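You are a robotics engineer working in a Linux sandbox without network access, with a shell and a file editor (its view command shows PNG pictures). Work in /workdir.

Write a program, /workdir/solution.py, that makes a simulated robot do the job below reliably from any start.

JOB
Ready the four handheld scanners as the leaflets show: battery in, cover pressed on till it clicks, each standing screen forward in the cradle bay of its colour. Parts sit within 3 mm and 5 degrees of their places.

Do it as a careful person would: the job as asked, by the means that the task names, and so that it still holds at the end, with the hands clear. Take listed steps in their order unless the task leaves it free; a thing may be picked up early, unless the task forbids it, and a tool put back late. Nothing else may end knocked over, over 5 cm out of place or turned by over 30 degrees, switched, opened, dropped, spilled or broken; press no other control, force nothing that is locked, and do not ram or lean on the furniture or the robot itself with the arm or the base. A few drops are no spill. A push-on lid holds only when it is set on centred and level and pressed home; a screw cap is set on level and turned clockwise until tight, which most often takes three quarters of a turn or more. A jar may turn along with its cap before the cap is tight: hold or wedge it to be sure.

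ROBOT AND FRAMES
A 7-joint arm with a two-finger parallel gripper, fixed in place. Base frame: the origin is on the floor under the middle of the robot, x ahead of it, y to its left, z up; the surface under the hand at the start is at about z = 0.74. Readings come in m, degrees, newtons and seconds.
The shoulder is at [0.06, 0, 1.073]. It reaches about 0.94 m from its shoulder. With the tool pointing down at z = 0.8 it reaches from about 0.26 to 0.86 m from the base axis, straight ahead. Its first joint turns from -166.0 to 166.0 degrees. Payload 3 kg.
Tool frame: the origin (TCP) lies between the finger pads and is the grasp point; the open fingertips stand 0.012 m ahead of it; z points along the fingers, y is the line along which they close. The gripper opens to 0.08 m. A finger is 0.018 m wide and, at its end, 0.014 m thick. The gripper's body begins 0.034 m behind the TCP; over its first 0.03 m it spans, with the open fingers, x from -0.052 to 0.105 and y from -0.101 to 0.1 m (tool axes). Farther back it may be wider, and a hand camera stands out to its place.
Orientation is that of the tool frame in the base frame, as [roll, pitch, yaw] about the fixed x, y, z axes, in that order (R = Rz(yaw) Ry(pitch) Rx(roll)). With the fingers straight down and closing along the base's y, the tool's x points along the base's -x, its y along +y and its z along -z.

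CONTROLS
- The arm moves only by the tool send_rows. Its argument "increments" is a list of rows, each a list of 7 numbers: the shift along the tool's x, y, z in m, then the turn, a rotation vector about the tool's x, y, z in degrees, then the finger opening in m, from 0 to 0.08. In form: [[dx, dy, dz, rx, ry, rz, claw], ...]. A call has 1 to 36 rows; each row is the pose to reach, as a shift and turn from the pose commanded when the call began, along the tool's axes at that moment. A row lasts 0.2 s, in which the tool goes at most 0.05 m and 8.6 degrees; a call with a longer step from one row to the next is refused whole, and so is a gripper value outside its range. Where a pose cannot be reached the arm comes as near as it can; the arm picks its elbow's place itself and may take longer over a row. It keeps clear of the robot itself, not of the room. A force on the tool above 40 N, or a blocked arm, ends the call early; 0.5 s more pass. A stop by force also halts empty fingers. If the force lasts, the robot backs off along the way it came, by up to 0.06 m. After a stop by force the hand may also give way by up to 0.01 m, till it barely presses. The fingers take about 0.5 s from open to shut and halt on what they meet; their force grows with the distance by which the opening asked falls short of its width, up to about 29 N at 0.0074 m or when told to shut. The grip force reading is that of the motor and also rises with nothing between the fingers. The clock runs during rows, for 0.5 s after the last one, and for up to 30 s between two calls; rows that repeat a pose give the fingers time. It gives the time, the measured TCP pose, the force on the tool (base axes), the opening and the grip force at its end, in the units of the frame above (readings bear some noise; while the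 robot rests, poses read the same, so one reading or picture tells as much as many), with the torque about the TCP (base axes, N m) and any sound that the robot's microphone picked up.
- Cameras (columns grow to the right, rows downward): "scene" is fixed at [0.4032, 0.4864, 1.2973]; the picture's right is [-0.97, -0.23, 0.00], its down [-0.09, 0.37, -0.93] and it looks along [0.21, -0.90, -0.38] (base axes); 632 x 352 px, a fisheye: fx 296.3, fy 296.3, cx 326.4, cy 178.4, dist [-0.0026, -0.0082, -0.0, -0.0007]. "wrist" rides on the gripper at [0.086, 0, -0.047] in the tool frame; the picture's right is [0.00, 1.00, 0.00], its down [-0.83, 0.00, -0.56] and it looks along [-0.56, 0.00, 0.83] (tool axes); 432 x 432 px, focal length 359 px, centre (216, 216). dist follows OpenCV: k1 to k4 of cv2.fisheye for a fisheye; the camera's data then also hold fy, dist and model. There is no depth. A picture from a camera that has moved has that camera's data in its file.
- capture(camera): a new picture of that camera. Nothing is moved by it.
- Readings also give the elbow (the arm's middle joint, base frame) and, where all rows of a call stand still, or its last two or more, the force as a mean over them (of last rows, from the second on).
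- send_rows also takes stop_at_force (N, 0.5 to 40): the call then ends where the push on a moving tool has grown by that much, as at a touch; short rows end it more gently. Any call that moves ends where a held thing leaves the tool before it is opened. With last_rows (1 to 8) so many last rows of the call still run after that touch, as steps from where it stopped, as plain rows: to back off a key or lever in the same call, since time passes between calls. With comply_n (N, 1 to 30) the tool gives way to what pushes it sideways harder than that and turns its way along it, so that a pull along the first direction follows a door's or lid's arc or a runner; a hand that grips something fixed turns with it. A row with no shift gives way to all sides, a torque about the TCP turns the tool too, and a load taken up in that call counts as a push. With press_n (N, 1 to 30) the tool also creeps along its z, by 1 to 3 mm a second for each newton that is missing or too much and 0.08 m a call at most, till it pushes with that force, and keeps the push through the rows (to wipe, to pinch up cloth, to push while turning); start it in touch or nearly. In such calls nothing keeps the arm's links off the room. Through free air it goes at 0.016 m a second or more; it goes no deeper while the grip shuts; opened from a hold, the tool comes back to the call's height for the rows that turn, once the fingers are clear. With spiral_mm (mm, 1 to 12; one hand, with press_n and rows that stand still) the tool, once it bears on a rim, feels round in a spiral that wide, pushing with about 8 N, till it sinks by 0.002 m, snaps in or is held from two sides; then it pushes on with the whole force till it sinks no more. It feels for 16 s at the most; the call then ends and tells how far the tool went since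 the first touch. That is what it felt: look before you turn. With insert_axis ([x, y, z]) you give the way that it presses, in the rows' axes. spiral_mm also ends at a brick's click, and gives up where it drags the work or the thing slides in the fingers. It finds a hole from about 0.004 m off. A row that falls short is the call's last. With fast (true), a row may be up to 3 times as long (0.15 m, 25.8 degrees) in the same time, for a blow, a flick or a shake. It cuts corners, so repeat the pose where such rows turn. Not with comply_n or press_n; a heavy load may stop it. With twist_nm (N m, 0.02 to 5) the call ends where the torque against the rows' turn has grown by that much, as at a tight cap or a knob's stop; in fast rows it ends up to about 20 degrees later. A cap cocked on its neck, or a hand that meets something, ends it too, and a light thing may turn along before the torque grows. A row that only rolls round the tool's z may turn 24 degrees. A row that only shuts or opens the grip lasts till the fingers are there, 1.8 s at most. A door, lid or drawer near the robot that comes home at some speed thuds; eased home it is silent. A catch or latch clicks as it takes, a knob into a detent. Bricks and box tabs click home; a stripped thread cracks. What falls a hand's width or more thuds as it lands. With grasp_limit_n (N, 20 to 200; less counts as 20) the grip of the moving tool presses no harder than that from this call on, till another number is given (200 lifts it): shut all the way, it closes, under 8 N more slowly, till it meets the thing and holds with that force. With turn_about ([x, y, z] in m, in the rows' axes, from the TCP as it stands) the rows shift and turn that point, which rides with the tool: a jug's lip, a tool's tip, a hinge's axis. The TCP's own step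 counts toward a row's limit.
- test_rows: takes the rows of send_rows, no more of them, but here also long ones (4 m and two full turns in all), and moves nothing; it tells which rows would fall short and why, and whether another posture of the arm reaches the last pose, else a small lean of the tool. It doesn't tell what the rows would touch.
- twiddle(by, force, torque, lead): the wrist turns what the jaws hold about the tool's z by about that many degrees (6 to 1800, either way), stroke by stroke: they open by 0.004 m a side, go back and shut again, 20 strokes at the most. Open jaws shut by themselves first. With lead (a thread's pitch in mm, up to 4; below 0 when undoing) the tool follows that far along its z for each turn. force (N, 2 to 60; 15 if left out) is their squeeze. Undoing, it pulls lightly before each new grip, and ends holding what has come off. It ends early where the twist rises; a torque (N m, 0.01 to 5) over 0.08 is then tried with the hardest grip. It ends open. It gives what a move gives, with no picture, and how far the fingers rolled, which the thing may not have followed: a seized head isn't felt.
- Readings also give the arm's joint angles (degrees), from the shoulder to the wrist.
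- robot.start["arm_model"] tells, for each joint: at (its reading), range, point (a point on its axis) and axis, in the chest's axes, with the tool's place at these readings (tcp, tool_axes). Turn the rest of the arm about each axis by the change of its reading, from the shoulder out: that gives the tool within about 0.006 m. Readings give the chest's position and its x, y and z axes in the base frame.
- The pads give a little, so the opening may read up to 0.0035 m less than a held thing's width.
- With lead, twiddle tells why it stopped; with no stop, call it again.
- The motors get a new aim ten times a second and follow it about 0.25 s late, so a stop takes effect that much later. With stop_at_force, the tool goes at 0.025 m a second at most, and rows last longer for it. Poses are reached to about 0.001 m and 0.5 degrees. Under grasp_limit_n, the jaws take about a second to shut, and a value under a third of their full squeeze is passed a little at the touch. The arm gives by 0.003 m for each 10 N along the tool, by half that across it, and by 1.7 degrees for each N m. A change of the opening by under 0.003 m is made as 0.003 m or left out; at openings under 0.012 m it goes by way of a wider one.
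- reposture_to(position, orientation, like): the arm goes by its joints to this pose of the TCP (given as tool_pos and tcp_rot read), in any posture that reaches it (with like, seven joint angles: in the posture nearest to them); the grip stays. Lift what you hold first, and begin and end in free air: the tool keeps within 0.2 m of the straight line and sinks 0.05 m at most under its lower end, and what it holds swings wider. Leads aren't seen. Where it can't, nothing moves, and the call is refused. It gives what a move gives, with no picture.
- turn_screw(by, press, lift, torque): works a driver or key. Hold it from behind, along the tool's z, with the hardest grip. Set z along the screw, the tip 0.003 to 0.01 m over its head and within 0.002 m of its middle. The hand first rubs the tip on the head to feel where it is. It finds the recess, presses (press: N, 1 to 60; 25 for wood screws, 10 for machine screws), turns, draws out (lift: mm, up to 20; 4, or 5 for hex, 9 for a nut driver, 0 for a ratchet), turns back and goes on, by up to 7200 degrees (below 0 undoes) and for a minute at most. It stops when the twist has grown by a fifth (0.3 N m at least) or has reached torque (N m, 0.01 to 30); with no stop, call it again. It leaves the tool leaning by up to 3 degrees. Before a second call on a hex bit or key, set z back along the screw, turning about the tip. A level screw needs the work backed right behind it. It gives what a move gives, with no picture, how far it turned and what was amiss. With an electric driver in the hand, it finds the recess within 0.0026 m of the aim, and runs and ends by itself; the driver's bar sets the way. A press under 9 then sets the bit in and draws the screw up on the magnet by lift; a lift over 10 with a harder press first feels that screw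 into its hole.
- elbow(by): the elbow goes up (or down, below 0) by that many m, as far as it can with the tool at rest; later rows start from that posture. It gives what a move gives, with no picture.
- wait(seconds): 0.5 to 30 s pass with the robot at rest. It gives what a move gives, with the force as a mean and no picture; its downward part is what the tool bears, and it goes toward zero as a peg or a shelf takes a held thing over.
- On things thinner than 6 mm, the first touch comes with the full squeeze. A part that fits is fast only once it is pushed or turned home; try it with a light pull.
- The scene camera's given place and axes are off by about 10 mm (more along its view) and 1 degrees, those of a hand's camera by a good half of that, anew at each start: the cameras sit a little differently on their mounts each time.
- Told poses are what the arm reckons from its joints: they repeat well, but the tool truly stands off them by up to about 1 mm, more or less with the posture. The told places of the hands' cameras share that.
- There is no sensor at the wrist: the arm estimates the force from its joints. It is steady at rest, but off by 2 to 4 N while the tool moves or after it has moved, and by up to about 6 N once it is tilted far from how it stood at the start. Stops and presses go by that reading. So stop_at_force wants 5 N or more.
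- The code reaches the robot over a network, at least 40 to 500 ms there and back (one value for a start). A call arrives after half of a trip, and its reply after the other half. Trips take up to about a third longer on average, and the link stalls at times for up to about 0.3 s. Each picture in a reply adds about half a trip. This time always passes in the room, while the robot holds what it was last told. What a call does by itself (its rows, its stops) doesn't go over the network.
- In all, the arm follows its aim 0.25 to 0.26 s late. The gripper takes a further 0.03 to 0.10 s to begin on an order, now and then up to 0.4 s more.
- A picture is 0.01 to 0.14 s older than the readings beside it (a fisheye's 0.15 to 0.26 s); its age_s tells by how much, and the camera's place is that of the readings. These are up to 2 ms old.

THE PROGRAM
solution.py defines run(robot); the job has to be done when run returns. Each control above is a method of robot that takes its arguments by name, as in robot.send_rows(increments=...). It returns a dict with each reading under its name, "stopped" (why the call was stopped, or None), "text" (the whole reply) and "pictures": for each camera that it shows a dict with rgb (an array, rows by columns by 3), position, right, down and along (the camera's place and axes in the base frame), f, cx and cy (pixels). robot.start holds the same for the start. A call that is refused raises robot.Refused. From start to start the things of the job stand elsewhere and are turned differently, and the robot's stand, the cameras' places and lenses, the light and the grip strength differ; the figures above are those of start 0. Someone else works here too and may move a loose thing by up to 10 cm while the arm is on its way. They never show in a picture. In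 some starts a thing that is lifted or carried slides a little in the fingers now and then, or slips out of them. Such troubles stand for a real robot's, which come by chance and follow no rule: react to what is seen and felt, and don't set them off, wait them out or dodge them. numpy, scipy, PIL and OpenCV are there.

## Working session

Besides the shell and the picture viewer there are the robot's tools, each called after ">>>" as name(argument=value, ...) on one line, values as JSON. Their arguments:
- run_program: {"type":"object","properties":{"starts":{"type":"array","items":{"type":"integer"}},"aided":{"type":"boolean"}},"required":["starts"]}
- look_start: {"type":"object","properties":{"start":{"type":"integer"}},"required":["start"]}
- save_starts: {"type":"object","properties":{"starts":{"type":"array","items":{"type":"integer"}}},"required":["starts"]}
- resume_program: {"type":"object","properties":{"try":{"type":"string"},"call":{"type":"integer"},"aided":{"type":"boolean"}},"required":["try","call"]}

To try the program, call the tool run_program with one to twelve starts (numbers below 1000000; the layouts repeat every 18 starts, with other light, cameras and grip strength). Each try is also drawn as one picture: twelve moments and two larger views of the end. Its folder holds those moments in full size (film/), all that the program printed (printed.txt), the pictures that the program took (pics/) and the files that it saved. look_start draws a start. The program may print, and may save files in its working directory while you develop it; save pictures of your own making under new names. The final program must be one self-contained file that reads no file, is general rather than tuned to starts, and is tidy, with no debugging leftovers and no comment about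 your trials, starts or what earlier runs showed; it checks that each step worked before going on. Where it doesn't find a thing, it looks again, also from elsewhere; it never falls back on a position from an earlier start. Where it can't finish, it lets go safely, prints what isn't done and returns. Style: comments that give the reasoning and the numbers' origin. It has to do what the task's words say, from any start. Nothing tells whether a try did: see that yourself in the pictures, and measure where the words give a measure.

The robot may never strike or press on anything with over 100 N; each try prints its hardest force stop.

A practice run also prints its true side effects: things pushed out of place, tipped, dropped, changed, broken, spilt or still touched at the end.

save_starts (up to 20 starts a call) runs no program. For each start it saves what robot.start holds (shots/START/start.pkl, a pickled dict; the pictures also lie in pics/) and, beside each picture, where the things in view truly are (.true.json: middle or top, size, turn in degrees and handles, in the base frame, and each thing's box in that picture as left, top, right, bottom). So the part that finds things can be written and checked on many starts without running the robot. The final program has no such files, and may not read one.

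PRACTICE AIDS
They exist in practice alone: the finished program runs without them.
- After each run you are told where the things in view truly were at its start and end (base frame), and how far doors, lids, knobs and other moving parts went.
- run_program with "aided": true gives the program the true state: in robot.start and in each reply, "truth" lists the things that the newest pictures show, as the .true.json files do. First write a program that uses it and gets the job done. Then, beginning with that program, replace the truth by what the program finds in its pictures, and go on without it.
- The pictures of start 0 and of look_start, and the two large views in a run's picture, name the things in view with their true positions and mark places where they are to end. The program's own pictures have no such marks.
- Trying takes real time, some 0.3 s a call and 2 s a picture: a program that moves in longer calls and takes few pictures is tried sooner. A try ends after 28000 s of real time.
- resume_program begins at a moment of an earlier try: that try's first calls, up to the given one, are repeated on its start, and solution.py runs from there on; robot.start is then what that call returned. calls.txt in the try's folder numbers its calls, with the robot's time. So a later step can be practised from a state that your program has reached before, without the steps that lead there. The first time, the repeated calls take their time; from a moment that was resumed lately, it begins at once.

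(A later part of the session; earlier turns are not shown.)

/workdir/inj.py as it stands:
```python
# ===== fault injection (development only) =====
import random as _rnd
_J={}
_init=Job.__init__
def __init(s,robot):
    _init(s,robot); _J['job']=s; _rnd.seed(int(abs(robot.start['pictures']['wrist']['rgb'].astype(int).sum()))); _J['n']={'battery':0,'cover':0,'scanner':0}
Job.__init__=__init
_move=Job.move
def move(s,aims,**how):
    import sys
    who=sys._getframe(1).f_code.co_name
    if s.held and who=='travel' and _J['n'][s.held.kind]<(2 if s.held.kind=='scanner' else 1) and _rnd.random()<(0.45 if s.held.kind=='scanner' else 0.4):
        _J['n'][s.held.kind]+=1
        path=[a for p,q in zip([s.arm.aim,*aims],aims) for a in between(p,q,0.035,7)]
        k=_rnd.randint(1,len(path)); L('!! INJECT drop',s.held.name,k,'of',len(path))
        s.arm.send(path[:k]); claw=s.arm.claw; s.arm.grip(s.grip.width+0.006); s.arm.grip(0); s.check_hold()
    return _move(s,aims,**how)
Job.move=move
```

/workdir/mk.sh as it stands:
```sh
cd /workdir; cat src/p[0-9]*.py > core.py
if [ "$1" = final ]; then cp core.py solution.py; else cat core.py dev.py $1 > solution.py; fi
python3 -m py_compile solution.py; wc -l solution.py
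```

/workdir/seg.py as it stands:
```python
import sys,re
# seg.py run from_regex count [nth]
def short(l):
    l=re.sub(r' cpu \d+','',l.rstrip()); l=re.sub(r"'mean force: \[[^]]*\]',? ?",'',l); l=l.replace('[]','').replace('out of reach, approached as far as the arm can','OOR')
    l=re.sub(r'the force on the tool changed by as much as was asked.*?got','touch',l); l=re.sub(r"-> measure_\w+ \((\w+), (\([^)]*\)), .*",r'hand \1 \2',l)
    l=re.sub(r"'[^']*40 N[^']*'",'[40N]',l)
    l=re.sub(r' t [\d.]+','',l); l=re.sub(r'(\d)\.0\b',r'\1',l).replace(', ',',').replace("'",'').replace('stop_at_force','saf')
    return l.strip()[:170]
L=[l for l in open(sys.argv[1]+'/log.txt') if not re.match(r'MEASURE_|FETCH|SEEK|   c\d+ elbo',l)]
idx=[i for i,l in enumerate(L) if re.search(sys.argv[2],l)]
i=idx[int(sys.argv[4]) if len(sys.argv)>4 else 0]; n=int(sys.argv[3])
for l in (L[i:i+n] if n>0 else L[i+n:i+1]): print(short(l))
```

```bash
cd /workdir && cat src/p6c_hunt.py src/p7_plan.py
```

```text
# ------------------------------------------------------------------------------- fallen things

STRIDE = 3            # every third pixel is about 3 mm on the table, in the views used here


def tile_normals(half, spacing):
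    """For each point of a box's shell, the normal of its tile, as long as the tile is large."""
    side = np.trunc(1.001 * shell(half, spacing) / half)
    size = 2 * half / (2 * half // spacing + 1) * (1 - np.abs(side) / 2)
    return side * size.prod(1, keepdims=True) / size


class Hunt:
    """The search for a dropped thing, which may lie any way up and on top of others.

    A pose scores by how much better its colours explain the views than the known things do.
    """

    def __init__(self, bench, model, views):
        self.bench, self.model, self.views = bench, model, views
        self.floor = np.full_like(bench.inland, bench.camera.table)
        tops = skin(bench.boxes(grow=-0.002), 0.003)
        np.maximum.at(self.floor, cells_of(tops), tops[:, 2])
        boxes, spacing = model.boxes(np.eye(4)), model.half[0] / 4
        self.points = skin(boxes, spacing)
        self.normals = np.concatenate([tile_normals(half, spacing) for _, half in boxes])
        self.colours, self.paint = np.unique(model.paint(self.points), return_inverse=True)
        self.sheets = [self.compare(view) for view in views]

    def compare(self, view):
        """For each pixel: the gain from taking it for each colour, and the depth of what is known."""
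        bench = self.bench
        rows, columns = (range(0, size, STRIDE) for size in view.rgb.shape[:2])
        pixels = grid(rows, columns)[:, ::-1]
        ends = view.on_plane(pixels, bench.camera.table)
        colours = np.where(bench.depth_inland(ends) > 0.008, "table", "any").astype("U6")
        for thing in bench.things():
            share = first_hit(view.eye, ends, thing.boxes())
            hit = share < 1
            ends[hit] = view.eye + share[hit, None] * (ends[hit] - view.eye)
            colours[hit] = thing.paint(carry(inv(thing.pose), ends[hit]))
        known = np.clip(view.read_own(colours, pixels), 0, 1)
        gains = [np.clip(view.read(colour, pixels), 0, 1) - known for colour in self.colours]
        depth = np.linalg.norm(ends - view.eye, axis=1) * view.shows(ends)
        # A border of zero depth hides whatever falls outside the picture.
        return np.pad(np.reshape([*gains, depth], (-1, len(rows), len(columns))),
                      ((0, 0), (1, 1), (1, 1)))

    def gains(self, points, paint):
        """For each view, the gain from these points having these colours; none where hidden."""
        for view, sheet in zip(self.views, self.sheets):
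            cells = np.round(view.project(points) / STRIDE + 1).astype(int)
            column, row = np.moveaxis(np.clip(cells, 0, np.array(sheet.shape[:0:-1]) - 1), -1, 0)
            shows = np.linalg.norm(points - view.eye, axis=-1) < sheet[-1, row, column] + 0.004
            yield shows * sheet[paint, row, column]

    def score(self, turns, places):
        """Score these poses, after raising or lowering each till it rests on what is below."""
        points = (turns @ self.points.T).transpose(0, 2, 1) + places[:, None]
        rise = (self.floor[cells_of(points)] - points[..., 2]).max(1)
        places[:, 2] += rise
        total = 0
        for view, gain in zip(self.views, self.gains(points + rise[:, None, None] * Z, self.paint)):
            sight = np.einsum("nji,nj->ni", turns, view.eye - places)
            facing = np.maximum(sight @ self.normals.T, 0) / np.linalg.norm(sight, axis=1)[:, None]
            total = total + (facing * gain).sum(1)
        return total

    def guesses(self, point):
        """The best poses near the point: random ones, of which the best few are varied in turn."""
        random = np.random.default_rng(len(self.bench.traces))
        # A thing skids up to 0.15 m from where it falls. It can only be where all views have it.
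        spots = point + random.uniform((-0.2, -0.2, 0), (0.2, 0.2, 0.1), (100000, 3))
        spots = spots[self.bench.on_table(spots)]
        support = sum(gain.max(0) for gain in self.gains(spots, np.c_[:len(self.colours)]))
        spots = spots[np.argsort(-support)[:2000]]
        places = spots + random.normal(0, self.model.half[0] / 4, spots.shape)
        # Half of them start level, as that is how most things land.
        level_turns = Rotation.create_group("O")[random.integers(24, size=len(spots))]
        spin = random.normal(size=spots.shape) * 180
        spin[::2, :2] = 0
        turns = Rotation.from_rotvec(spin, degrees=True) * level_turns
        for spread in np.geomspace(1, 0.1, 12):
            matrices = turns.as_matrix()
            order = np.argsort(-self.score(matrices, places))
            # Only one of each rough place and attitude goes on, or all would end up alike.
            upward = matrices[:, 2] if self.model.kind == "scanner" else np.abs(matrices[:, 2])
            niches = np.round(np.c_[places[:, :2] / 0.05, 0.8 * upward])[order]
            best = order[np.sort(np.unique(niches, axis=0, return_index=True)[1])[:20]]
            poses = [frame(places[k], turns[k].as_rotvec(degrees=True)) for k in best]
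            parents = np.repeat(best, 60)
            steps = random.normal(size=(len(parents), 6)) * random.random((len(parents), 1))
            steps[::60] = 0
            places = places[parents] + steps[:, :3] * spread * 0.018
            turns = Rotation.from_rotvec(steps[:, 3:] * spread * 30, degrees=True) * turns[parents]
        return poses

    def fit(self, start):
        """Pull the outline onto the edges of all views at once. Gives (merit, pose)."""
        twist, axes, boxes = np.zeros(6), np.eye(3), self.bench.boxes(grow=-0.001)
        for reach in (7, 7, 4, 2.5, 2.5):
            pose = nudge(start, twist, axes)
            matches = [Match(view, self.model, pose, reach, boxes) for view in self.views]
            twist = least_misfit(
                lambda t: np.concatenate([m.misfit(nudge(start, t, axes)) for m in matches]),
                np.concatenate([m.weight for m in matches]), ANYHOW, twist, reach / 4)
        # A fit that shows in less than one and a half views is marked down.
        merit = sum(m.quality * m.seen for m in matches) / max(sum(m.seen for m in matches), 1.5)
        return merit, settled(self.model, pose, self.bench.camera.table)

    def best(self, point):
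        """The best fit near the point, as (merit, pose)."""
        fits = sorted((self.fit(pose) for pose in self.guesses(point)), key=lambda fit: -fit[0])
        # Many edges still fit where a thing is shifted along itself, turned over or end for end.
        changes = (frame(0.01 * X), frame(-0.01 * X), frame(turn=180 * X),
                   frame(2 * GLASS_X * X, 180 * Z))
        fits += [self.fit(pose @ change) for (_, pose), change in product(fits[:3], changes)]
        return max(fits, key=lambda fit: fit[0])


# ------------------------------------------------------------------------------------ planning

LOOK_BACK = 0.08      # from this far back along the fingers, the grasp point is mid-picture
HOVER = 0.042         # above its berth, a scanner's tail is 12 mm above the bay's mouth
CRUISE = 0.058        # whatever is carried clears the cradle's 46 mm
# Fingertips above a thing's underside. On a battery they must end above the well's rim (8 mm).
TIP_HEIGHT = {"battery": 0.0095, "cover": 0.0025, "scanner": 0.0015}
PIVOT_X = 0.052       # a scanner is held here to swing down; its head then clears the palm by 10 mm
HANG_SHORT = 27       # the pads' friction stops that swing about this far short of upright
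LEAN_SPARE = 5        # the hand can dock it leaning more than need be, but not less

# Roll is by how much the hand's pitch is to change before the thing is set down again.
Grip = namedtuple("Grip", "aim opening width in_hand roll", defaults=[0])
# The grip that a hanging scanner is brought back to when it is laid down on its screen.
LAID = Grip(np.zeros(5), WIDE, 2 * HALF["scanner"][1], frame((-PIVOT_X, 0, 0.005), 180 * X))


def grips(thing, pose, axes=(1,), slides=(0,), pitches=(0,), skews=(0,), lifts=(0,)):
    """Ways to take a thing, as (awkwardness, Grip).

    The fingers close along one of its axes, slid along the other level one by a share of its
    length. They may lean to reach farther, stand askew (closing turns the thing square) and hold
    it higher up.
    """
    up = np.abs(pose[2, :3]).argmax()
    for axis, side in product(axes, (-1, 1)):
        width, slope = 2 * thing.half[axis], abs(pose[2, axis])
        if slope > 0.5 or width > 0.07:
            continue
        yaw, other = bearing(side * pose[:3, axis]) - 90, 3 - axis - up
        along = pose[:3, other] * np.clip(thing.half[other] - 0.012, 0, PIVOT_X)
        # The tips end as far below its top as when it lies flat, and reach its lower side too.
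        tips = thing.half[up] - 2 * thing.half[2] + TIP_HEIGHT[thing.kind] - slope * width / 2
        for slide, pitch, lift in product(slides, pitches, lifts):
            lean = np.radians(abs(pitch))
            high = tips + lift + FINGERTIP * np.cos(lean) + 0.009 * np.sin(lean)
            aim = np.array([*(pose[:3, 3] + slide * along + high * Z), yaw, pitch])
            in_hand = inv(tool_pose(aim)) @ pose
            for skew, play in product(skews, (0.007, 0.0025)):
                opening = width / np.cos(np.radians(skew)) + 0.0003 * abs(skew) + 2 * play
                cost = (abs(pitch) / 15 + abs(skew) / 6 + abs(slide) + (axis != 1) / 2 + lift * 100
                        + slope * 8)
                yield cost, Grip(aim + [0, 0, 0, skew, 0], min(opening, WIDE), width, in_hand)


def landing(grip):
    """The pose of a gripped thing, level and the way up that it is to be set down."""
    return level(tool_pose(grip.aim + [0, 0, 0, 0, grip.roll]) @ grip.in_hand)


def hanging(pitch):
    """A scanner's pose in the hand, if it is upright when the hand has this pitch.

    It swings about the pads' edge and not their middle, which shifts it by about 10 mm each way.
    """
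    pose = frame((0.01, 0, PIVOT_X + 0.009))
    pose[:3, :3] = np.transpose([-Z, -Y, -X])
    return frame(turn=pitch * Y) @ pose


class Planner:
    """Chooses grips, places and routes that the arm reaches without touching anything else."""

    def __init__(self, bench, arm):
        self.bench, self.arm = bench, arm

    def room(self, aims, opening, boxes, load=None):
        """The least clearance of the hand and its load (points) at these aims; -1 out of reach."""
        if not all(reachable(aim) for aim in aims):
            return -1
        points = hand_points(opening)
        points = points if load is None else np.concatenate([points, load])
        return min(self.bench.clearance(carry(tool_pose(aim), points), boxes) for aim in aims)

    def effort(self, aim):
        """Small costs for the way there, and for a wrist far from the middle of its range."""
        turn = polar(aim)[3]
        return (np.linalg.norm(aim[:2] - self.arm.aim[:2]) + abs(turn - 30) / 400
                + abs(turn - polar(self.arm.aim)[3]) / 300)

    def best_grip(self, options, boxes, least_room=0.0, then=lambda grip: []):
        """The least awkward grip, preferring 6 mm of room; then(grip) lists the aims to follow."""
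        best, best_cost = None, np.inf
        options = [(cost + self.effort(grip.aim), grip) for cost, grip in options]
        for cost, grip in sorted(options, key=lambda option: option[0]):
            if cost >= best_cost:
                break
            room = self.room([grip.aim], grip.opening, boxes)
            if room >= least_room:
                way = [backed(grip.aim, back) for back in (0.02, 0.045, LOOK_BACK)] + then(grip)
                room = min(room, self.room(way, grip.opening, boxes))
            cost += max(0.006 - room, 0) / 0.002
            if room >= least_room and cost < best_cost:
                best, best_cost = grip, cost
        return best

    def plain_grip(self, part, pose=None):
        """Straight down across the middle of a part: the only grip that is used for fitting it."""
        pose = part.pose if pose is None else pose
        if angle(pose[:3, 2], Z) > 3:
            return None
        return self.best_grip(grips(part, pose), self.bench.boxes([part]) + part.boxes(pose), 0.001)

    def roll_grip(self, thing, pose):
        """For a thing that lies the wrong way up: a grip for giving it a quarter turn.

        The hand takes it by its near end, leaning forward, and sets it down leaning 90 degrees
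        farther back. That stands it on its far end, or lays a standing part on its underside.
        """
        scanner = thing.kind == "scanner"
        if pose[2, 2] > 0.5 or tilt(pose) > 8 or scanner and pose[2, 0] > 0.5:
            return None
        axis = 1 if abs(pose[2, 1]) < 0.5 else 2 if scanner else 0
        slides = (-1, 1) if abs(pose[2, 2]) > 0.5 or scanner else (0,)
        options = []
        for _, grip in grips(thing, pose, [axis], slides, (20, 30, 40)):
            grip = grip._replace(roll=-90)
            after = landing(grip)
            if (after[2, 0] if scanner else after[2, 2] + 1) > 0.5 and grip.in_hand[0, 3] < 0.01:
                options.append((-grip.aim[4] / 15, grip))     # the less it ends leaning, the better
        return self.best_grip(options, self.bench.boxes())

    def any_grip(self, thing):
        """Any grip that will do for moving a thing to a better place, or turning it over."""
        lifts = {"battery": (-0.006, 0), "cover": (0,), "scanner": (-0.003, 0.003, 0.009)}
        options = grips(thing, thing.pose, (0, 1, 2), (0, -0.5, 0.5, -0.95, 0.95),
                        (0, -10, 10, -18, 18, -26, -33, -40), (0, -10, 10, -20, 20),
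                        lifts[thing.kind])
        # A standing scanner is best taken as it hangs after the swing: screen to the camera.
        options = [(cost + 2 * (grip.in_hand[0, 2] > 0.7), grip) for cost, grip in options]
        return self.roll_grip(thing, thing.pose) or self.best_grip(options, self.bench.boxes())

    def seat_aim(self, scanner, kind, in_hand):
        """The aim that seats a part, held like this, on the scanner, either end forward."""
        pose, boxes = scanner.pose, self.bench.boxes([scanner])
        if angle(pose[:3, 2], Z) > 3:
            return None
        aims = [aim_for(pose @ SEAT[kind] @ frame(turn=turn * Z), in_hand) for turn in (0, 180)]
        aims = [aim for aim in aims if reachable(aim, 0.004) and self.room(
            [aim, raised(aim, LOOK_BACK)], 2 * HALF[kind][1] + 0.012, boxes) > 0.002]
        return min(aims, key=self.effort, default=None)

    def dock_pitch(self, scanner):
        """The lean of the hand that reaches over this scanner's bay, with some to spare."""
        berth = self.bench.berth(scanner)
        above = [*carry(berth, np.array([0.06, 0, 0.01])), bearing(berth[:3, 2])]
        return LEAN_SPARE + next((pitch for pitch in range(25)
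                                  if all(reachable(raised(np.array(above + [pitch]), up), 0.004)
                                         for up in (0, HOVER))), 25)

    def dock_aim(self, scanner, in_hand):
        """The aim that stands a scanner, held like this, in its bay."""
        aim = aim_for(self.bench.berth(scanner), in_hand)
        way = [aim, raised(aim, HOVER)]
        fits = self.room(way, 2 * scanner.half[1] + 0.012, self.bench.boxes()) > 0
        return aim if fits and all(reachable(aim, 0.002) for aim in way) else None

    def swing(self, scanner, grip, up_to=60):
        """The aims that raise a scanner by its head to this slope, its tail staying where it is.

        The hand leans as it rises, so that the scanner ends at the angle that its bay calls for.
        """
        tail = grip.in_hand[:3, 0] * -1
        way = tool_pose(grip.aim)[:3, :3] @ tail
        # With the camera at the head end the fingertips swing forward, else backward.
        lean = self.dock_pitch(scanner) - np.sign(tail[0]) * HANG_SHORT
        aims = []
        for slope in range(12, up_to + 1, 12):
            arm = np.interp(slope, (0, 60), (PIVOT_X, hanging(0)[2, 3])) + scanner.half[0]
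            shift = arm * ((1 - np.cos(np.radians(slope))) * way + np.sin(np.radians(slope)) * Z)
            aims.append(grip.aim + [*shift, 0, lean * min(slope / 60, 1)])
        return aims + [raised(aims[-1], 0.012)]

    def head_grip(self, scanner, pose=None, others=()):
        """A grip near the head from which the scanner swings down with its screen to the camera."""
        pose = scanner.pose if pose is None else pose
        options = [(cost, grip) for cost, grip in grips(scanner, pose, slides=(-1, 1))
                   if inv(grip.in_hand)[0, 3] > 0 and grip.in_hand[1, 1] < 0
                   and abs(pose[2, 2]) > 0.99]
        boxes = self.bench.boxes([scanner]) + list(others)
        return self.best_grip(options, boxes, 0.003, lambda grip: self.swing(scanner, grip))

    def resting_aim(self, pose, in_hand):
        """The aim that brings the held thing down to this pose, or the fingertips to the table."""
        aim = aim_for(pose, in_hand)
        tips = carry(tool_pose(aim), hand_points(WIDE))[:, 2].min()
        return raised(aim, max(self.bench.camera.table + 0.002 - tips, 0))

    def clear_patch(self, thing, grip, suits):
        """The aim for setting the held thing down near the robot, well clear of the rest."""
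        boxes, opening = self.bench.boxes(), grip.width + 0.012
        flat = resting(thing, landing(grip), self.bench.camera.table)
        flat[:2, 3] = 0
        facing = bearing(flat[:3, 1]) - 90
        start = self.resting_aim(flat, grip.in_hand)
        options = []
        for radius, azimuth, turn in product(np.arange(0.38, 0.65, 0.04), range(-90, 135, 4),
                                             range(0, 360, 45)):
            x, y = from_polar(radius, azimuth, 0)[:2]
            if self.bench.depth_inland(np.array([x, y])) > thing.half[0] + 0.04:
                move = frame((x, y, 0), (azimuth + turn - facing) * Z)
                aim = np.r_[carry(move, start[:3]), start[3] + azimuth + turn - facing, start[4]]
                options.append((self.effort(aim) + 2 * abs(radius - 0.52), move @ flat, aim))
        options.sort(key=lambda option: option[0])
        outside = shell(thing.half, 0.015)
        outside = outside[carry(flat, outside)[:, 2] > flat[2, 3]]
        for wanted, margin in ((suits, 0.03), (suits, 0.012), (None, 0.02), (None, 0.006)):
            for _, pose, aim in options:
                way = [aim, raised(aim, CRUISE), backed(aim, LOOK_BACK)]
                if (reachable(aim) and self.bench.clearance(carry(pose, outside), boxes) > margin
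                        and self.room(way, opening, boxes) > 0.004
                        and (not wanted or wanted(pose) or self.roll_grip(thing, pose))):
                    return aim
        return None

    def route(self, goal, load):
        """Aims that lead to the goal: up, across and down, drawn in or higher where needed."""
        here, boxes = self.arm.aim, self.bench.boxes()
        opening = max(self.arm.opening, self.arm.claw)
        points = hand_points(opening) if load is None else np.r_[hand_points(opening), load]
        depth = max(aim[2] - carry(tool_pose(aim), points)[:, 2].min() for aim in (here, goal))
        for extra, radius in product((0, 0.04, 0.12, 0.16), (1, 0.64, 0.54, 0.44)):
            top = self.bench.camera.table + CRUISE + depth + extra
            first, last = (raised(aim, max(top - aim[2], 0)) for aim in (here, goal))
            inner = [from_polar(radius, *polar(aim)[1:]) for aim in (first, last)
                     if polar(aim)[0] > radius]
            way = [first, *inner, last]
            between_them = [aim for a, b in zip(way, way[1:]) for aim in between(a, b, 0.025, 10)]
            if self.room(between_them[:-1] or [last], opening, boxes, load) > 0.004:
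                way = [here, *way, goal]
                return [b for a, b in zip(way, way[1:-1]) if np.abs(a - b).max() > 0.001] + [goal]
        return None
```

```bash
cd /workdir && sh mk.sh inj.py && ls runs | tail -3
```

```text
2037 solution.py
020_start45
020_start46
020_start47
```

>>> run_program(starts=[0,1,2,3,4,5,6,7], aided=true)

```text
start 0: the program ran to its end; ended at 184 s after 106 calls; force stops 0; side effects: none; picture: runs/021_start0/film.png
truly, at the start (base frame, m): yellow handheld scanner middle [0.513, 0.062, 0.752], turned -88.0 degrees; blue battery middle [0.507, 0.487, 0.748], turned -6.0 degrees; red handheld scanner middle [0.691, 0.319, 0.752], turned 150.0 degrees; blue battery middle [0.664, 0.45, 0.748], turned 92.0 degrees; green handheld scanner middle [0.628, -0.019, 0.752], turned 87.0 degrees; blue battery middle [0.47, 0.343, 0.748], turned 150.0 degrees; white handheld scanner middle [0.586, 0.15, 0.752], turned 84.0 degrees; blue battery middle [0.574, 0.396, 0.748], turned 175.0 degrees; black battery cover middle [0.429, -0.211, 0.746], turned 28.0 degrees; black battery cover middle [0.609, -0.221, 0.746], turned -104.0 degrees; black battery cover middle [0.557, -0.125, 0.746], turned -132.0 degrees; black battery cover middle [0.767, -0.279, 0.746], turned -38.0 degrees
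truly, at the end (base frame, m): yellow handheld scanner middle [0.513, 0.062, 0.752], turned -88.0 degrees; blue battery middle [0.507, 0.487, 0.748], turned -6.0 degrees; red handheld scanner middle [0.691, 0.319, 0.752], turned 150.0 degrees; blue battery middle [0.664, 0.45, 0.748], turned 92.0 degrees; green handheld scanner middle [0.628, -0.019, 0.752], turned 87.0 degrees; blue battery middle [0.407, 0.36, 0.759], turned -55.0 degrees; white handheld scanner middle [0.523, 0.17, 0.752], turned 85.0 degrees; blue battery middle [0.574, 0.396, 0.748], turned 175.0 degrees; black battery cover middle [0.429, -0.211, 0.746], turned 28.0 degrees; black battery cover middle [0.609, -0.221, 0.746], turned -104.0 degrees; black battery cover middle [0.557, -0.125, 0.746], turned -132.0 degrees; black battery cover middle [0.767, -0.279, 0.746], turned -38.0 degrees
Setback: the battery slipped out of the fingers.
Setback: there is no clear way for the hand.
Setback: there is no clear way for the hand.
Setback: there is no clear way for the hand.
Setback: there is no clear way for the hand.
Setback: there is no clear way for the hand.
Setback: there is no clear way for the hand.
Setback: there is no clear way for the hand.
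Setback: there is no clear way for the hand.
Setback: there is no clear way for the hand.
Setback: there is no clear way for the hand.
Setback: there is no clear way for the hand.
Setback: there is no clear way for the hand.
Setback: there is no clear way for the hand.
Setback: there is no clear way for the hand.
Setback: there is no clear way for the hand.
Setback: there is no clear way for the hand.
Setback: there is no clear way for the hand.
Setback: there is no clear way for the hand.
Setback: there is no clear way for the hand.
Setback: there is no clear way for the hand.
Setback: there is no clear way for the hand.
Setback: there is no clear way for the hand.
Setback: there is no clear way for the hand.
Not done: the yellow scanner (no battery, no cover, not in its bay).
Not done: the red scanner (no battery, no cover, not in its bay).
Not done: the green scanner (no battery, no cover, not in its bay).
Not done: the white scanner (no battery, no cover, not in its bay).

start 1: the program ran to its end; ended at 831 s after 390 calls; force stops 0; side effects: none; picture: runs/021_start1/film.png
truly, at the start (base frame, m): yellow handheld scanner middle [0.593, -0.097, 0.752], turned 91.0 degrees; blue battery middle [0.479, 0.349, 0.748], turned -165.0 degrees; red handheld scanner middle [0.65, 0.147, 0.752], turned -98.0 degrees; blue battery middle [0.473, 0.1, 0.748], turned 12.0 degrees; green handheld scanner middle [0.567, -0.213, 0.752], turned 103.0 degrees; blue battery middle [0.795, 0.23, 0.748], turned -29.0 degrees; white handheld scanner middle [0.53, -0.009, 0.752], turned -81.0 degrees; blue battery middle [0.626, 0.383, 0.748], turned -124.0 degrees; black battery cover middle [0.592, -0.48, 0.746], turned 96.0 degrees; black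 battery cover middle [0.533, -0.371, 0.746], turned -6.0 degrees; black battery cover middle [0.731, -0.318, 0.746], turned -152.0 degrees; black battery cover middle [0.715, -0.501, 0.746], turned -47.0 degrees
truly, at the end (base frame, m): yellow handheld scanner middle [0.78, 0.083, 0.831], turned 90.0 degrees; red handheld scanner middle [0.78, -0.006, 0.831], turned 90.0 degrees; green handheld scanner middle [0.78, -0.094, 0.831], turned 90.0 degrees; white handheld scanner middle [0.78, -0.183, 0.831], turned 90.0 degrees; black battery cover middle [0.799, 0.083, 0.835], turned 90.0 degrees
Setback: the fingers met something beside the battery.
Setback: the battery is no longer where it was.
Setback: the battery slipped out of the fingers.
Setback: the cover slipped out of the fingers.
Setback: the red scanner slipped out of the fingers.

start 2: the program ran to its end; ended at 759 s after 412 calls; force stops 0; side effects: none; picture: runs/021_start2/film.png
truly, at the start (base frame, m): yellow handheld scanner middle [0.327, 0.386, 0.752], turned -168.0 degrees; blue battery middle [0.126, 0.795, 0.748], turned 146.0 degrees; red handheld scanner middle [0.237, 0.565, 0.752], turned 146.0 degrees; blue battery middle [0.059, 0.701, 0.748], turned -145.0 degrees; green handheld scanner middle [0.455, 0.229, 0.752], turned 93.0 degrees; blue battery middle [0.193, 0.686, 0.748], turned -146.0 degrees; white handheld scanner middle [0.36, 0.658, 0.752], turned 54.0 degrees; blue battery middle [0.214, 0.765, 0.748], turned 69.0 degrees; black battery cover middle [0.657, 0.374, 0.746], turned 133.0 degrees; black battery cover middle [0.745, 0.207, 0.746], turned 129.0 degrees; black battery cover middle [0.567, 0.471, 0.746], turned 26.0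 degrees; black battery cover middle [0.732, 0.33, 0.746], turned 74.0 degrees
truly, at the end (base frame, m): yellow handheld scanner middle [0.459, 0.716, 0.831], turned 135.0 degrees; red handheld scanner middle [0.521, 0.653, 0.831], turned 135.0 degrees; green handheld scanner middle [0.583, 0.591, 0.831], turned 135.0 degrees; white handheld scanner middle [0.645, 0.529, 0.831], turned 135.0 degrees; black battery cover middle [0.472, 0.729, 0.835], turned 135.0 degrees
Setback: the battery slipped out of the fingers.
Setback: the cover slipped out of the fingers.
Setback: the cover is not where it was put.
Setback: the white scanner is no longer where it was.
Setback: the green scanner slipped out of the fingers.
Setback: the white scanner slipped out of the fingers.

start 3: the program ran to its end; ended at 971 s after 503 calls; force stops 0; side effects: none; picture: runs/021_start3/film.png
truly, at the start (base frame, m): yellow handheld scanner middle [0.468, -0.126, 0.752], turned -167.0 degrees; blue battery middle [0.728, 0.393, 0.748], turned -173.0 degrees; red handheld scanner middle [0.449, 0.383, 0.752], turned 112.0 degrees; blue battery middle [0.715, 0.524, 0.748], turned 150.0 degrees; green handheld scanner middle [0.636, 0.008, 0.752], turned 90.0 degrees; blue battery middle [0.513, 0.521, 0.748], turned 179.0 degrees; white handheld scanner middle [0.608, 0.127, 0.752], turned -2.0 degrees; blue battery middle [0.566, 0.336, 0.748], turned 1.0 degrees; black battery cover middle [0.679, -0.091, 0.746], turned 153.0 degrees; black battery cover middle [0.686, -0.288, 0.746], turned 13.0 degrees; black battery cover middle [0.503, 0.046, 0.746], turned 136.0 degrees; black battery cover middle [0.775, -0.167, 0.746], turned -91.0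 degrees
truly, at the end (base frame, m): yellow handheld scanner middle [0.785, 0.283, 0.832], turned 90.0 degrees; red handheld scanner middle [0.78, 0.193, 0.831], turned 90.0 degrees; blue battery middle [0.608, 0.131, 0.764], turned 178.0 degrees; green handheld scanner middle [0.78, 0.105, 0.831], turned 90.0 degrees; white handheld scanner middle [0.608, 0.127, 0.752], turned -2.0 degrees; black battery cover middle [0.634, 0.28, 0.746], turned -133.0 degrees; black battery cover middle [0.803, 0.283, 0.834], turned 90.0 degrees; black battery cover middle [0.798, 0.105, 0.835], turned -90.0 degrees
Setback: the battery slipped out of the fingers.
Setback: the yellow scanner is no longer where it was.
Setback: the cover slipped out of the fingers.
Setback: the cover does not keep still.
Setback: there is no way to take the cover.
Setback: the cover does not keep still.
Setback: there is no way to take the cover.
Setback: the cover does not keep still.
Setback: there is no way to take the cover.
Setback: the green scanner slipped out of the fingers.
Setback: the yellow scanner slipped out of the fingers.
Not done: the yellow scanner (not in its bay).
Not done: the white scanner (no cover, not in its bay).

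start 4: the program ran to its end; ended at 765 s after 449 calls; force stops 0; side effects: none; picture: runs/021_start4/film.png
truly, at the start (base frame, m): yellow handheld scanner middle [0.543, 0.414, 0.752], turned 112.0 degrees; blue battery middle [0.346, 0.575, 0.748], turned -80.0 degrees; red handheld scanner middle [0.38, 0.738, 0.752], turned -25.0 degrees; blue battery middle [0.288, 0.424, 0.748], turned 160.0 degrees; green handheld scanner middle [0.713, 0.323, 0.752], turned 124.0 degrees; blue battery middle [0.252, 0.654, 0.748], turned 156.0 degrees; white handheld scanner middle [0.433, 0.524, 0.752], turned 151.0 degrees; blue battery middle [0.167, 0.725, 0.748], turned 19.0 degrees; black battery cover middle [0.421, 0.234, 0.746], turned 88.0 degrees; black battery cover middle [0.646, 0.21, 0.746], turned 45.0 degrees; black battery cover middle [0.372, 0.326, 0.746], turned 45.0 degrees; black battery cover middle [0.816, 0.16, 0.746], turned 56.0 degrees
truly, at the end (base frame, m): yellow handheld scanner middle [0.494, 0.679, 0.831], turned 135.0 degrees; red handheld scanner middle [0.556, 0.618, 0.831], turned 135.0 degrees; green handheld scanner middle [0.618, 0.556, 0.831], turned 135.0 degrees; white handheld scanner middle [0.68, 0.494, 0.831], turned 135.0 degrees
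Setback: the battery slipped out of the fingers.
Setback: the battery slipped out of the fingers.
Setback: the battery slipped out of the fingers.
Setback: the cover slipped out of the fingers.
Setback: the yellow scanner slipped out of the fingers.
Setback: the yellow scanner is not where it was put.
Setback: the red scanner slipped out of the fingers.

start 5: the program ran to its end; ended at 875 s after 482 calls; force stops 0; side effects: none; picture: runs/021_start5/film.png
truly, at the start (base frame, m): yellow handheld scanner middle [0.416, 0.431, 0.752], turned 143.0 degrees; blue battery middle [0.251, 0.611, 0.748], turned 151.0 degrees; red handheld scanner middle [0.332, 0.577, 0.752], turned -52.0 degrees; blue battery middle [0.088, 0.685, 0.748], turned -177.0 degrees; green handheld scanner middle [0.62, 0.398, 0.752], turned -64.0 degrees; blue battery middle [0.216, 0.818, 0.748], turned 85.0 degrees; white handheld scanner middle [0.407, 0.54, 0.752], turned 135.0 degrees; blue battery middle [0.311, 0.706, 0.748], turned -34.0 degrees; black battery cover middle [0.713, 0.319, 0.746], turned 54.0 degrees; black battery cover middle [0.799, 0.245, 0.746], turned 133.0 degrees; black battery cover middle [0.805, 0.395, 0.746], turned -130.0 degrees; black battery cover middle [0.618, 0.129, 0.746], turned -15.0 degrees
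truly, at the end (base frame, m): yellow handheld scanner middle [0.458, 0.715, 0.831], turned 135.0 degrees; red handheld scanner middle [0.521, 0.653, 0.831], turned 135.0 degrees; blue battery middle [0.624, 0.4, 0.764], turned 116.0 degrees; green handheld scanner middle [0.62, 0.398, 0.752], turned -64.0 degrees; white handheld scanner middle [0.645, 0.529, 0.831], turned 135.0 degrees; black battery cover middle [0.805, 0.395, 0.746], turned -130.0 degrees; black battery cover middle [0.471, 0.728, 0.835], turned -45.0 degrees
Setback: the battery slipped out of the fingers.
Setback: the battery slipped out of the fingers.
Setback: the cover slipped out of the fingers.
Setback: the cover has slid in the fingers.
Setback: the cover has slid in the fingers.
Setback: the cover has slid in the fingers.
Setback: the cover has slid in the fingers.
Setback: the cover has slid in the fingers.
Setback: the cover has slid in the fingers.
Setback: the white scanner slipped out of the fingers.
Not done: the green scanner (no cover, not in its bay).

start 6: the program ran to its end; ended at 392 s after 218 calls; force stops 0; side effects: none; picture: runs/021_start6/film.png
truly, at the start (base frame, m): yellow handheld scanner middle [0.624, 0.066, 0.752], turned 91.0 degrees; blue battery middle [0.498, 0.069, 0.748], turned 159.0 degrees; red handheld scanner middle [0.464, 0.287, 0.752], turned 95.0 degrees; blue battery middle [0.475, 0.199, 0.748], turned 71.0 degrees; green handheld scanner middle [0.611, -0.026, 0.752], turned 76.0 degrees; blue battery middle [0.572, 0.376, 0.748], turned -42.0 degrees; white handheld scanner middle [0.633, 0.167, 0.752], turned 91.0 degrees; blue battery middle [0.532, 0.473, 0.748], turned -174.0 degrees; black battery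 cover middle [0.512, -0.188, 0.746], turned -56.0 degrees; black battery cover middle [0.606, -0.15, 0.746], turned 3.0 degrees; black battery cover middle [0.693, -0.349, 0.746], turned 166.0 degrees; black battery cover middle [0.693, -0.153, 0.746], turned 155.0 degrees
truly, at the end (base frame, m): yellow handheld scanner middle [0.524, -0.189, 0.752], turned 22.0 degrees; blue battery middle [0.523, -0.185, 0.764], turned 22.0 degrees; red handheld scanner middle [0.465, 0.287, 0.752], turned 95.0 degrees; blue battery middle [0.461, 0.287, 0.764], turned 95.0 degrees; green handheld scanner middle [0.611, -0.025, 0.752], turned 75.0 degrees; blue battery middle [0.608, -0.024, 0.764], turned -105.0 degrees; white handheld scanner middle [0.634, 0.167, 0.752], turned 91.0 degrees; blue battery middle [0.63, 0.167, 0.764], turned 91.0 degrees; black battery cover middle [0.63, 0.012, 0.763], turned 82.0 degrees; black battery cover middle [0.606, -0.15, 0.746], turned 3.0 degrees; black battery cover middle [0.693, -0.349, 0.746], turned 166.0 degrees; black battery cover middle [0.693, -0.153, 0.746], turned 155.0 degrees; leaflet middle [0.956, -0.113, 0.873], turned -88.0 degrees
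Setback: the battery slipped out of the fingers.
Setback: the fingers did not get the battery.
Setback: the cover slipped out of the fingers.
Setback: there is no clear way for the hand.
Setback: there is no clear way for the hand.
Setback: there is no clear way for the hand.
Setback: there is no clear way for the hand.
Setback: there is no clear way for the hand.
Setback: there is no clear way for the hand.
Setback: there is no clear way for the hand.
Setback: there is no clear way for the hand.
Setback: there is no clear way for the hand.
Setback: there is no clear way for the hand.
Setback: there is no clear way for the hand.
Setback: there is no clear way for the hand.
Setback: there is no clear way for the hand.
Setback: there is no clear way for the hand.
Setback: there is no clear way for the hand.
Setback: there is no clear way for the hand.
Setback: there is no clear way for the hand.
Setback: there is no clear way for the hand.
Setback: there is no clear way for the hand.
Setback: there is no clear way for the hand.
Setback: there is no clear way for the hand.
Setback: there is no clear way for the hand.
Setback: there is no clear way for the hand.
Not done: the yellow scanner (no cover, not in its bay).
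Not done: the red scanner (no cover, not in its bay).
Not done: the green scanner (no cover, not in its bay).
Not done: the white scanner (no cover, not in its bay).

start 7: the program ran to its end; ended at 773 s after 436 calls; force stops 0; side effects: none; picture: runs/021_start7/film.png
truly, at the start (base frame, m): yellow handheld scanner middle [0.441, 0.359, 0.752], turned -44.0 degrees; blue battery middle [0.269, 0.739, 0.748], turned -52.0 degrees; red handheld scanner middle [0.321, 0.598, 0.752], turned -155.0 degrees; blue battery middle [0.164, 0.683, 0.748], turned -150.0 degrees; green handheld scanner middle [0.567, 0.38, 0.752], turned 135.0 degrees; blue battery middle [0.271, 0.501, 0.748], turned 39.0 degrees; white handheld scanner middle [0.386, 0.435, 0.752], turned 141.0 degrees; blue battery middle [0.24, 0.815, 0.748], turned 62.0 degrees; black battery cover middle [0.574, 0.251, 0.746], turned -14.0 degrees; black battery cover middle [0.495, 0.16, 0.746], turned 133.0 degrees; black battery cover middle [0.747, 0.381, 0.746], turned -14.0 degrees; black battery cover middle [0.834, 0.289, 0.746], turned 59.0 degrees
truly, at the end (base frame, m): yellow handheld scanner middle [0.494, 0.68, 0.831], turned 135.0 degrees; red handheld scanner middle [0.259, 0.545, 0.752], turned -155.0 degrees; green handheld scanner middle [0.618, 0.556, 0.831], turned 135.0 degrees; white handheld scanner middle [0.681, 0.493, 0.831], turned 135.0 degrees; blue battery middle [0.223, 0.473, 0.748], turned -9.0 degrees; black battery cover middle [0.834, 0.289, 0.746], turned 59.0 degrees
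Setback: the battery slipped out of the fingers.
Setback: the red scanner slipped out of the fingers.
Setback: the battery is no longer where it was.
Setback: the battery is no longer where it was.
Setback: the red scanner slipped out of the fingers.
Setback: the battery is no longer where it was.
Setback: the battery slipped out of the fingers.
Setback: the cover slipped out of the fingers.
Not done: the red scanner (no battery, no cover, not in its bay).
```

```bash
cd /workdir && python3 seg.py runs/021_start0 INJECT 45; echo ------; python3 seg.py runs/021_start6 'no clear way' -40
```

```text
!! INJECT drop battery 8 of 10
c45 send 8  [521.9,92.4,820] F [0.2,1.8,-1.9] o 0.0372 29.3 q [31,17,-17,142,14,22,-8]
c46 send 2  [521.9,92.6,820.1] F [-0.5,2.2,0.1] o 0.0442 0.1 q [31,17,-17,142,14,22,-8]
c47 send 2  [521.9,92.6,820.1] F [-0.5,2.3,0.2] o 0 23.2 q [31,17,-17,142,14,22,-8]
!! SETBACK the battery slipped out of the fingers
RECOVER
c48 send 3  [521.8,92.8,840.7] F [0.6,2.2,-0.2] o 0 22.7 q [32,13,-19,143,11,25,-6]
c49 send 9  [521.5,93.4,981.3] F [-1,2.7,-0.7] o 0 22.4 q [33,-6,-21,140,-4,46,5]
c51 send 14  [486.3,165.2,1025.3] F [-2.1,0.9,0.5] o 0 22.5 q [34,-12,-15,139,6,54,80]
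LOOK v018 c52
c53 send 14  [443,77,1024.9] F [-0.5,1.8,1.4] o 0 22.6 q [35,-21,-23,145,-9,63,7]
LOOK v019 c54
c56 send 14  [516.3,12.3,1024.9] F [-1.7,2.2,1.1] o 0 23.2 q [42,-14,-37,138,-20,57,-69]
LOOK v020 c57
c59 send 17  [602.7,94.8,1025] F [-0.2,2.3,0.1] o 0 22.1 q [56,0,-45,128,-2,44,-170]
LOOK v021 c60
fit contradicted white scanner q 0.04 seen 1.00 d ([-3.1,-4.2,-0],[0,0,1.9]) (T,white han,[66.7,-14.8,1],85,0)
fit contradicted white scanner q 0.03 seen 0.87 d ([-8.7,-2,-0],[0,0,-3.5]) (T,white han,[72,-17.5,1],85,0)
fit contradicted white scanner q 0.16 seen 1.00 d ([-1.8,-13.1,0.1],[0,0,1.1]) (T,white han,[66.3,-5.8,1],85,0)
fit contradicted white scanner q 0.10 seen 1.00 d ([5.5,-26.2,-0],[0,0,23.6]) (T,white han,[60.4,8,0.9],85,0)
fit in_berth white scanner q 0.03 seen 0.09 d ([0,-1.8,1.2],[-0.2,0.3,0.4]) (T,green han,[153.7,-10.5,79.8],87,0)
fit in_berth white scanner q 0.28 seen 0.24 d ([3.4,3.2,1.5],[-0.6,1.7,-0.1]) (T,green han,[154,-15.5,83.2],87,0)
fit in_berth white scanner q 0.00 seen 0.00 d ([0,0,0],[-0,0,0]) (T,green han,[152.5,-12.2,79.8],87,0)
fit in_berth white scanner q 0.00 seen 0.00 d ([0,0,0],[-0,0,0]) (T,green han,[152.5,-12.2,79.8],87,0)
-> seek
FIT yellow scanner battery
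SET_DOWN
SHIFT battery
REACH_FOR battery
SET_DOWN
c62 send 14  [501,123.8,864.8] F [-1,1.6,0.5] o 0.0799 0.1 q [62,10,-44,145,15,28,-101]
LOOK v022 c63
c64 send 2  [500.8,124.7,864.9] F [-0.9,1.8,0.3] o 0.0719 0.1 q [62,10,-44,145,15,28,-101]
c65 send 18 {saf: 7} [500.6,124.8,784.5] F [-1.4,2.3,0] o 0.0719 0.1 q [51,24,-29,142,36,20,-116]
-> lower [0.2,0.3,-0.1] [0.13,-0.1]
-> reach_for ([0.458,15.786,0.785,89.784,0],(0.07200000000000001),(0.058))
c66 send 2  [500.7,124.9,784.6] F [-1.5,2.2,0.2] o 0.0574 28.9 q [51,24,-29,142,36,19,-116]
c67 send 4  [500.6,124.5,842.2] F [-1.2,1.2,-1] o 0.0574 29.3 q [59,15,-40,145,22,26,-105]
SET_DOWN
c69 send 11  [413.9,353,839.3] F [-0.9,1.6,-0.2] o 0.0574 29.2 q [29,18,11,134,36,36,-126]
LOOK v023 c70
c71 send 13 {saf: 7} [414.1,353.2,782.2] F [-0.7,0.6,1.3] o 0.0574 28.8 q [28,27,13,132,38,30,-130] ["stopped in row 13: touch"]
-> lower [0.1,0.2,0.9] [0.1,-0.14]
c72 send 2  [414.1,353.2,782.2] F [-1,0.7,1.5] o 0.0704 0.1 q [28,27,13,132,38,30,-130]
c73 send 4  [437.1,330.6,855.4] F [-0.5,1.6,0.6] o 0.0704 0 q [26,17,10,133,33,40,-127]
------
fit contradicted red scanner q 0.95 seen 0.83 d ([4,-2.8,-0.2],[0,0,0.1]) (T,red handh,[-4.1,1.5,0.2],95,0)
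fit contradicted green scanner q 0.70 seen 1.00 d ([-0.6,-0.8,-0.2],[0,0,-0]) (T,green han,[-0.1,-0.1,0.5],75,0)
fit contradicted green scanner q 0.82 seen 0.84 d ([-0,0,-0.1],[0,0,-0]) (T,green han,[-0.1,-0.1,0.4],75,0)
-> seek
FIT yellow scanner cover
SHIFT yellow scanner
REACH_FOR yellow scanner
SET_DOWN
c174 send 10  [573.5,64.9,836.5] F [0.4,0.2,0.3] o 0.0799 0.2 q [22,19,-14,134,10,28,-181]
LOOK v051 c175
c176 send 2  [573.3,65.7,836.4] F [0.3,-0.1,-0.1] o 0.0598 0.1 q [22,19,-14,134,10,28,-181]
c177 send 17 {saf: 7} [573,65.7,757.5] F [-0.2,0.3,0.7] o 0.0598 0 q [19,31,-10,131,16,19,-185]
-> lower [-0.4,-0,0.6] [0.11,-0.1]
-> reach_for ([0.518,7.295,0.757,173.591,0],(0.060399999999999995),(0.0554))
c178 send 2  [572.9,65.7,757.4] F [0.4,0.1,0.8] o 0.0558 33.7 q [19,31,-10,131,16,19,-185]
c179 send 4  [572.4,65.4,815.5] F [-0.3,0.8,-2.9] o 0.0558 33.1 q [21,22,-13,133,11,25,-182]
SET_DOWN
c180 send 13  [503.8,-141.3,815.4] F [0.9,0.7,-2.5] o 0.0558 32.9 q [16,19,-30,142,26,23,-149]
LOOK v052 c181
c182 send 13 {saf: 7} [504.4,-142.1,757.3] F [1.4,0.4,-1.8] o 0.0558 33.2 q [10,29,-21,139,36,17,-157]
-> lower [0.1,-0.3,0.4] [-0.1,-0.1]
c183 send 2  [504.4,-142.1,757.7] F [0.5,0.7,-0.2] o 0.068 0.1 q [10,29,-21,139,36,17,-157]
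c184 send 4  [504.7,-142.1,837.9] F [0.2,0.8,-0.7] o 0.068 0 q [19,16,-34,143,20,25,-145]
LOOK v053 c185
SET_DOWN
SHIFT cover
REACH_FOR cover
SET_DOWN
c187 send 24  [610.8,-9.5,859.6] F [-0.8,-0.6,-1] o 0.0799 0.1 q [67,40,-61,131,48,28,22]
c188 send 10  [633.7,38.6,865.3] F [0.4,-0.8,-1.3] o 0.0799 0.1 q [73,59,-70,115,44,55,79]
LOOK v054 c189
fit contradicted cover q 1.00 seen 1.00 d ([-2.9,-1.9,-0.9],[0,0,0.1]) (T,black bat,[1.5,-1.5,0.1],166,0)
fit contradicted cover q 0.99 seen 1.00 d ([-3.3,1,-1],[0,0,0.2]) (T,black bat,[-0.3,-2.2,-0.1],3,0)
c190 send 2  [633.7,38.5,865.3] F [0.4,-0.8,-1.3] o 0.0799 0.2 q [73,59,-70,115,44,55,79]
c191 send 18 {saf: 7} [630.2,10.9,789.9] F [0.6,1.8,0.8] o 0.0799 0 q [66,64,-62,115,50,48,76]
-> lower [0.4,0,-0.4] [-0.28,0.2]
-> reach_for ([0.57,1.092,0.79,-98.314,20],(0.08),(0.066))
c192 send 2  [630.2,10.9,789.9] F [0.6,1.8,0.8] o 0.066 32.7 q [66,64,-62,115,50,48,76]
c193 send 4  [630.1,11,847.3] F [0.5,0,-1.5] o 0.066 32.9 q [70,60,-68,117,46,52,76]
SET_DOWN
!! SETBACK there is no clear way for the hand
```

```bash
cd /workdir && python3 seg.py runs/021_start0 'c73 send' 22; cat off.py; grep -c . runs/021_start0/log.txt; grep -n "LOOK" runs/021_start6/log.txt | sed -n 46,54p
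```

```text
c73 send 4  [437.1,330.6,855.4] F [-0.5,1.6,0.6] o 0.0704 0 q [26,17,10,133,33,40,-127]
LOOK v024 c74
REACH_FOR battery
SET_DOWN
c75 send 24  [393,377,860.2] F [-0.8,3.6,0.1] o 0.0801 0.1 q [129,48,-70,135,44,36,59]
c76 send 5  [388.7,379.8,861.5] F [0,1.9,-0.8] o 0.0801 0 q [130,52,-72,132,45,45,72]
LOOK v025 c77
fit contradicted white scanner q 0.71 seen 1.00 d ([0.2,-1.1,0.4],[0,-0,-0]) (T,white han,[0.2,1.6,1.4],85,0)
fit contradicted cover q 1.00 seen 1.00 d ([0.3,-3.1,-0.4],[0,0,0.4]) (T,black bat,[4.9,-0.6,1],-38,0)
c78 send 2  [388.4,379.5,860.9] F [0.5,2.1,-0.6] o 0.0719 0.1 q [130,52,-72,132,45,44,71]
c79 send 17 {saf: 7} [407.6,360.3,785.6] F [0,0.9,1.6] o 0.0719 0 q [119,56,-60,131,52,36,66]
-> lower [-0,-0,-0.2] [0.17,0.2]
-> reach_for ([0.501,46.028,0.786,-91.098,20],(0.07200000000000001),(0.058))
c80 send 2  [407.5,360.3,785.6] F [0.1,0.7,1.7] o 0.0574 28.7 q [119,56,-60,130,52,36,66]
c81 send 4  [407.3,360.2,843.4] F [-0.9,1.4,-0.9] o 0.0574 28.8 q [125,52,-69,133,46,41,68]
SET_DOWN
!! SETBACK there is no clear way for the hand
RECOVER
c82 send 2  [407.4,360.3,843.4] F [-0.9,1.3,-0.9] o 0.0574 29.1 q [125,52,-69,133,46,41,68]
-> seek
FIT yellow scanner battery
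SET_DOWN
import pickle,glob,time,sys,numpy as np,cv2
exec(''.join(open(f).read() for f in sorted(glob.glob('/workdir/src/p[0-9]*.py'))))
def loadview(f,cam):
    d=pickle.load(open(f,'rb')); l=d['last']; T=frame(l['tool_pos']); T[:3,:3]=Rotation.from_euler('xyz',l['tcp_rot'],degrees=True).as_matrix()
    v=View(d['pictures']['wrist'],T,l['opening'],cam); v.truth=d.get('truth'); v.d=d; v.name=f.split('/')[-1][:-4]; return v
def cam0():
    c=Camera(); c.error=frame(np.array([-4.75,-1.47,-3.39])/1000,np.degrees(np.array([-6.8,.5,-7.9])/1000)); c.table=0.7412; c.doubt=0.001
    c.white=table_colour([loadview('runs/004_start0/s0.pkl',c).rgb]); return c
def draw(v,matches,sc=1.5,txt=''):
    im=cv2.resize(v.rgb[:,:,::-1].astype(np.uint8),None,fx=sc,fy=sc,interpolation=cv2.INTER_CUBIC)
    for m in matches:
        for p,w,o in zip(m.pixels,m.weight,m.offset):
            cv2.circle(im,tuple(((p+.5)*sc-.5).round().astype(int)),1,(0,255,0) if w>.5 and abs(o)<1.2 else (255,0,255),-1)
    im=np.ascontiguousarray(im[::-1,::-1]); cv2.putText(im,getattr(v,'name','')+' '+txt,(3,14),0,.45,(0,255,255),1); return im
def sheet(ims,cols,out='tmp/a.png'):
    ims=list(ims)
    while len(ims)%cols: ims.append(ims[0]*0)
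    cv2.imwrite(out,np.vstack([np.hstack(ims[i:i+cols]) for i in range(0,len(ims),cols)]))
def show(T): return np.round(T[:3,3]*1000,1).tolist(),np.round(Rotation.from_matrix(T[:3,:3]).as_euler('xyz',degrees=True),1).tolist()
def loadstate(f):
    """view with the camera and things as the program had them"""
    d=pickle.load(open(f,'rb')); st=d['state']; c=Camera(); vars(c).update(st['camera'])
    v=loadview(f,c); b=Bench(); b.camera=c; b.scanners=[]; b.parts=[]
    for kind,col,pose,fitted,lost,docked in st['things']:
        t=Thing(kind,col if kind=='scanner' else None,pose); t.fitted=list(fitted); t.lost=lost; t.docked=docked; t.redraw()
        if kind=='cradle': b.cradle=t
        elif kind=='scanner': b.scanners.append(t)
        else: b.parts.append(t)
    v.in_hand=st['in_hand']; v.heldname=st['held']
    return v,b
300
261:  LOOK v046 c151
281:  LOOK v047 c164
284:  LOOK v048 c167
287:  LOOK v049 c170
290:  LOOK v050 c173
300:  LOOK v051 c175
309:  LOOK v052 c181
314:  LOOK v053 c185
323:  LOOK v054 c189
```

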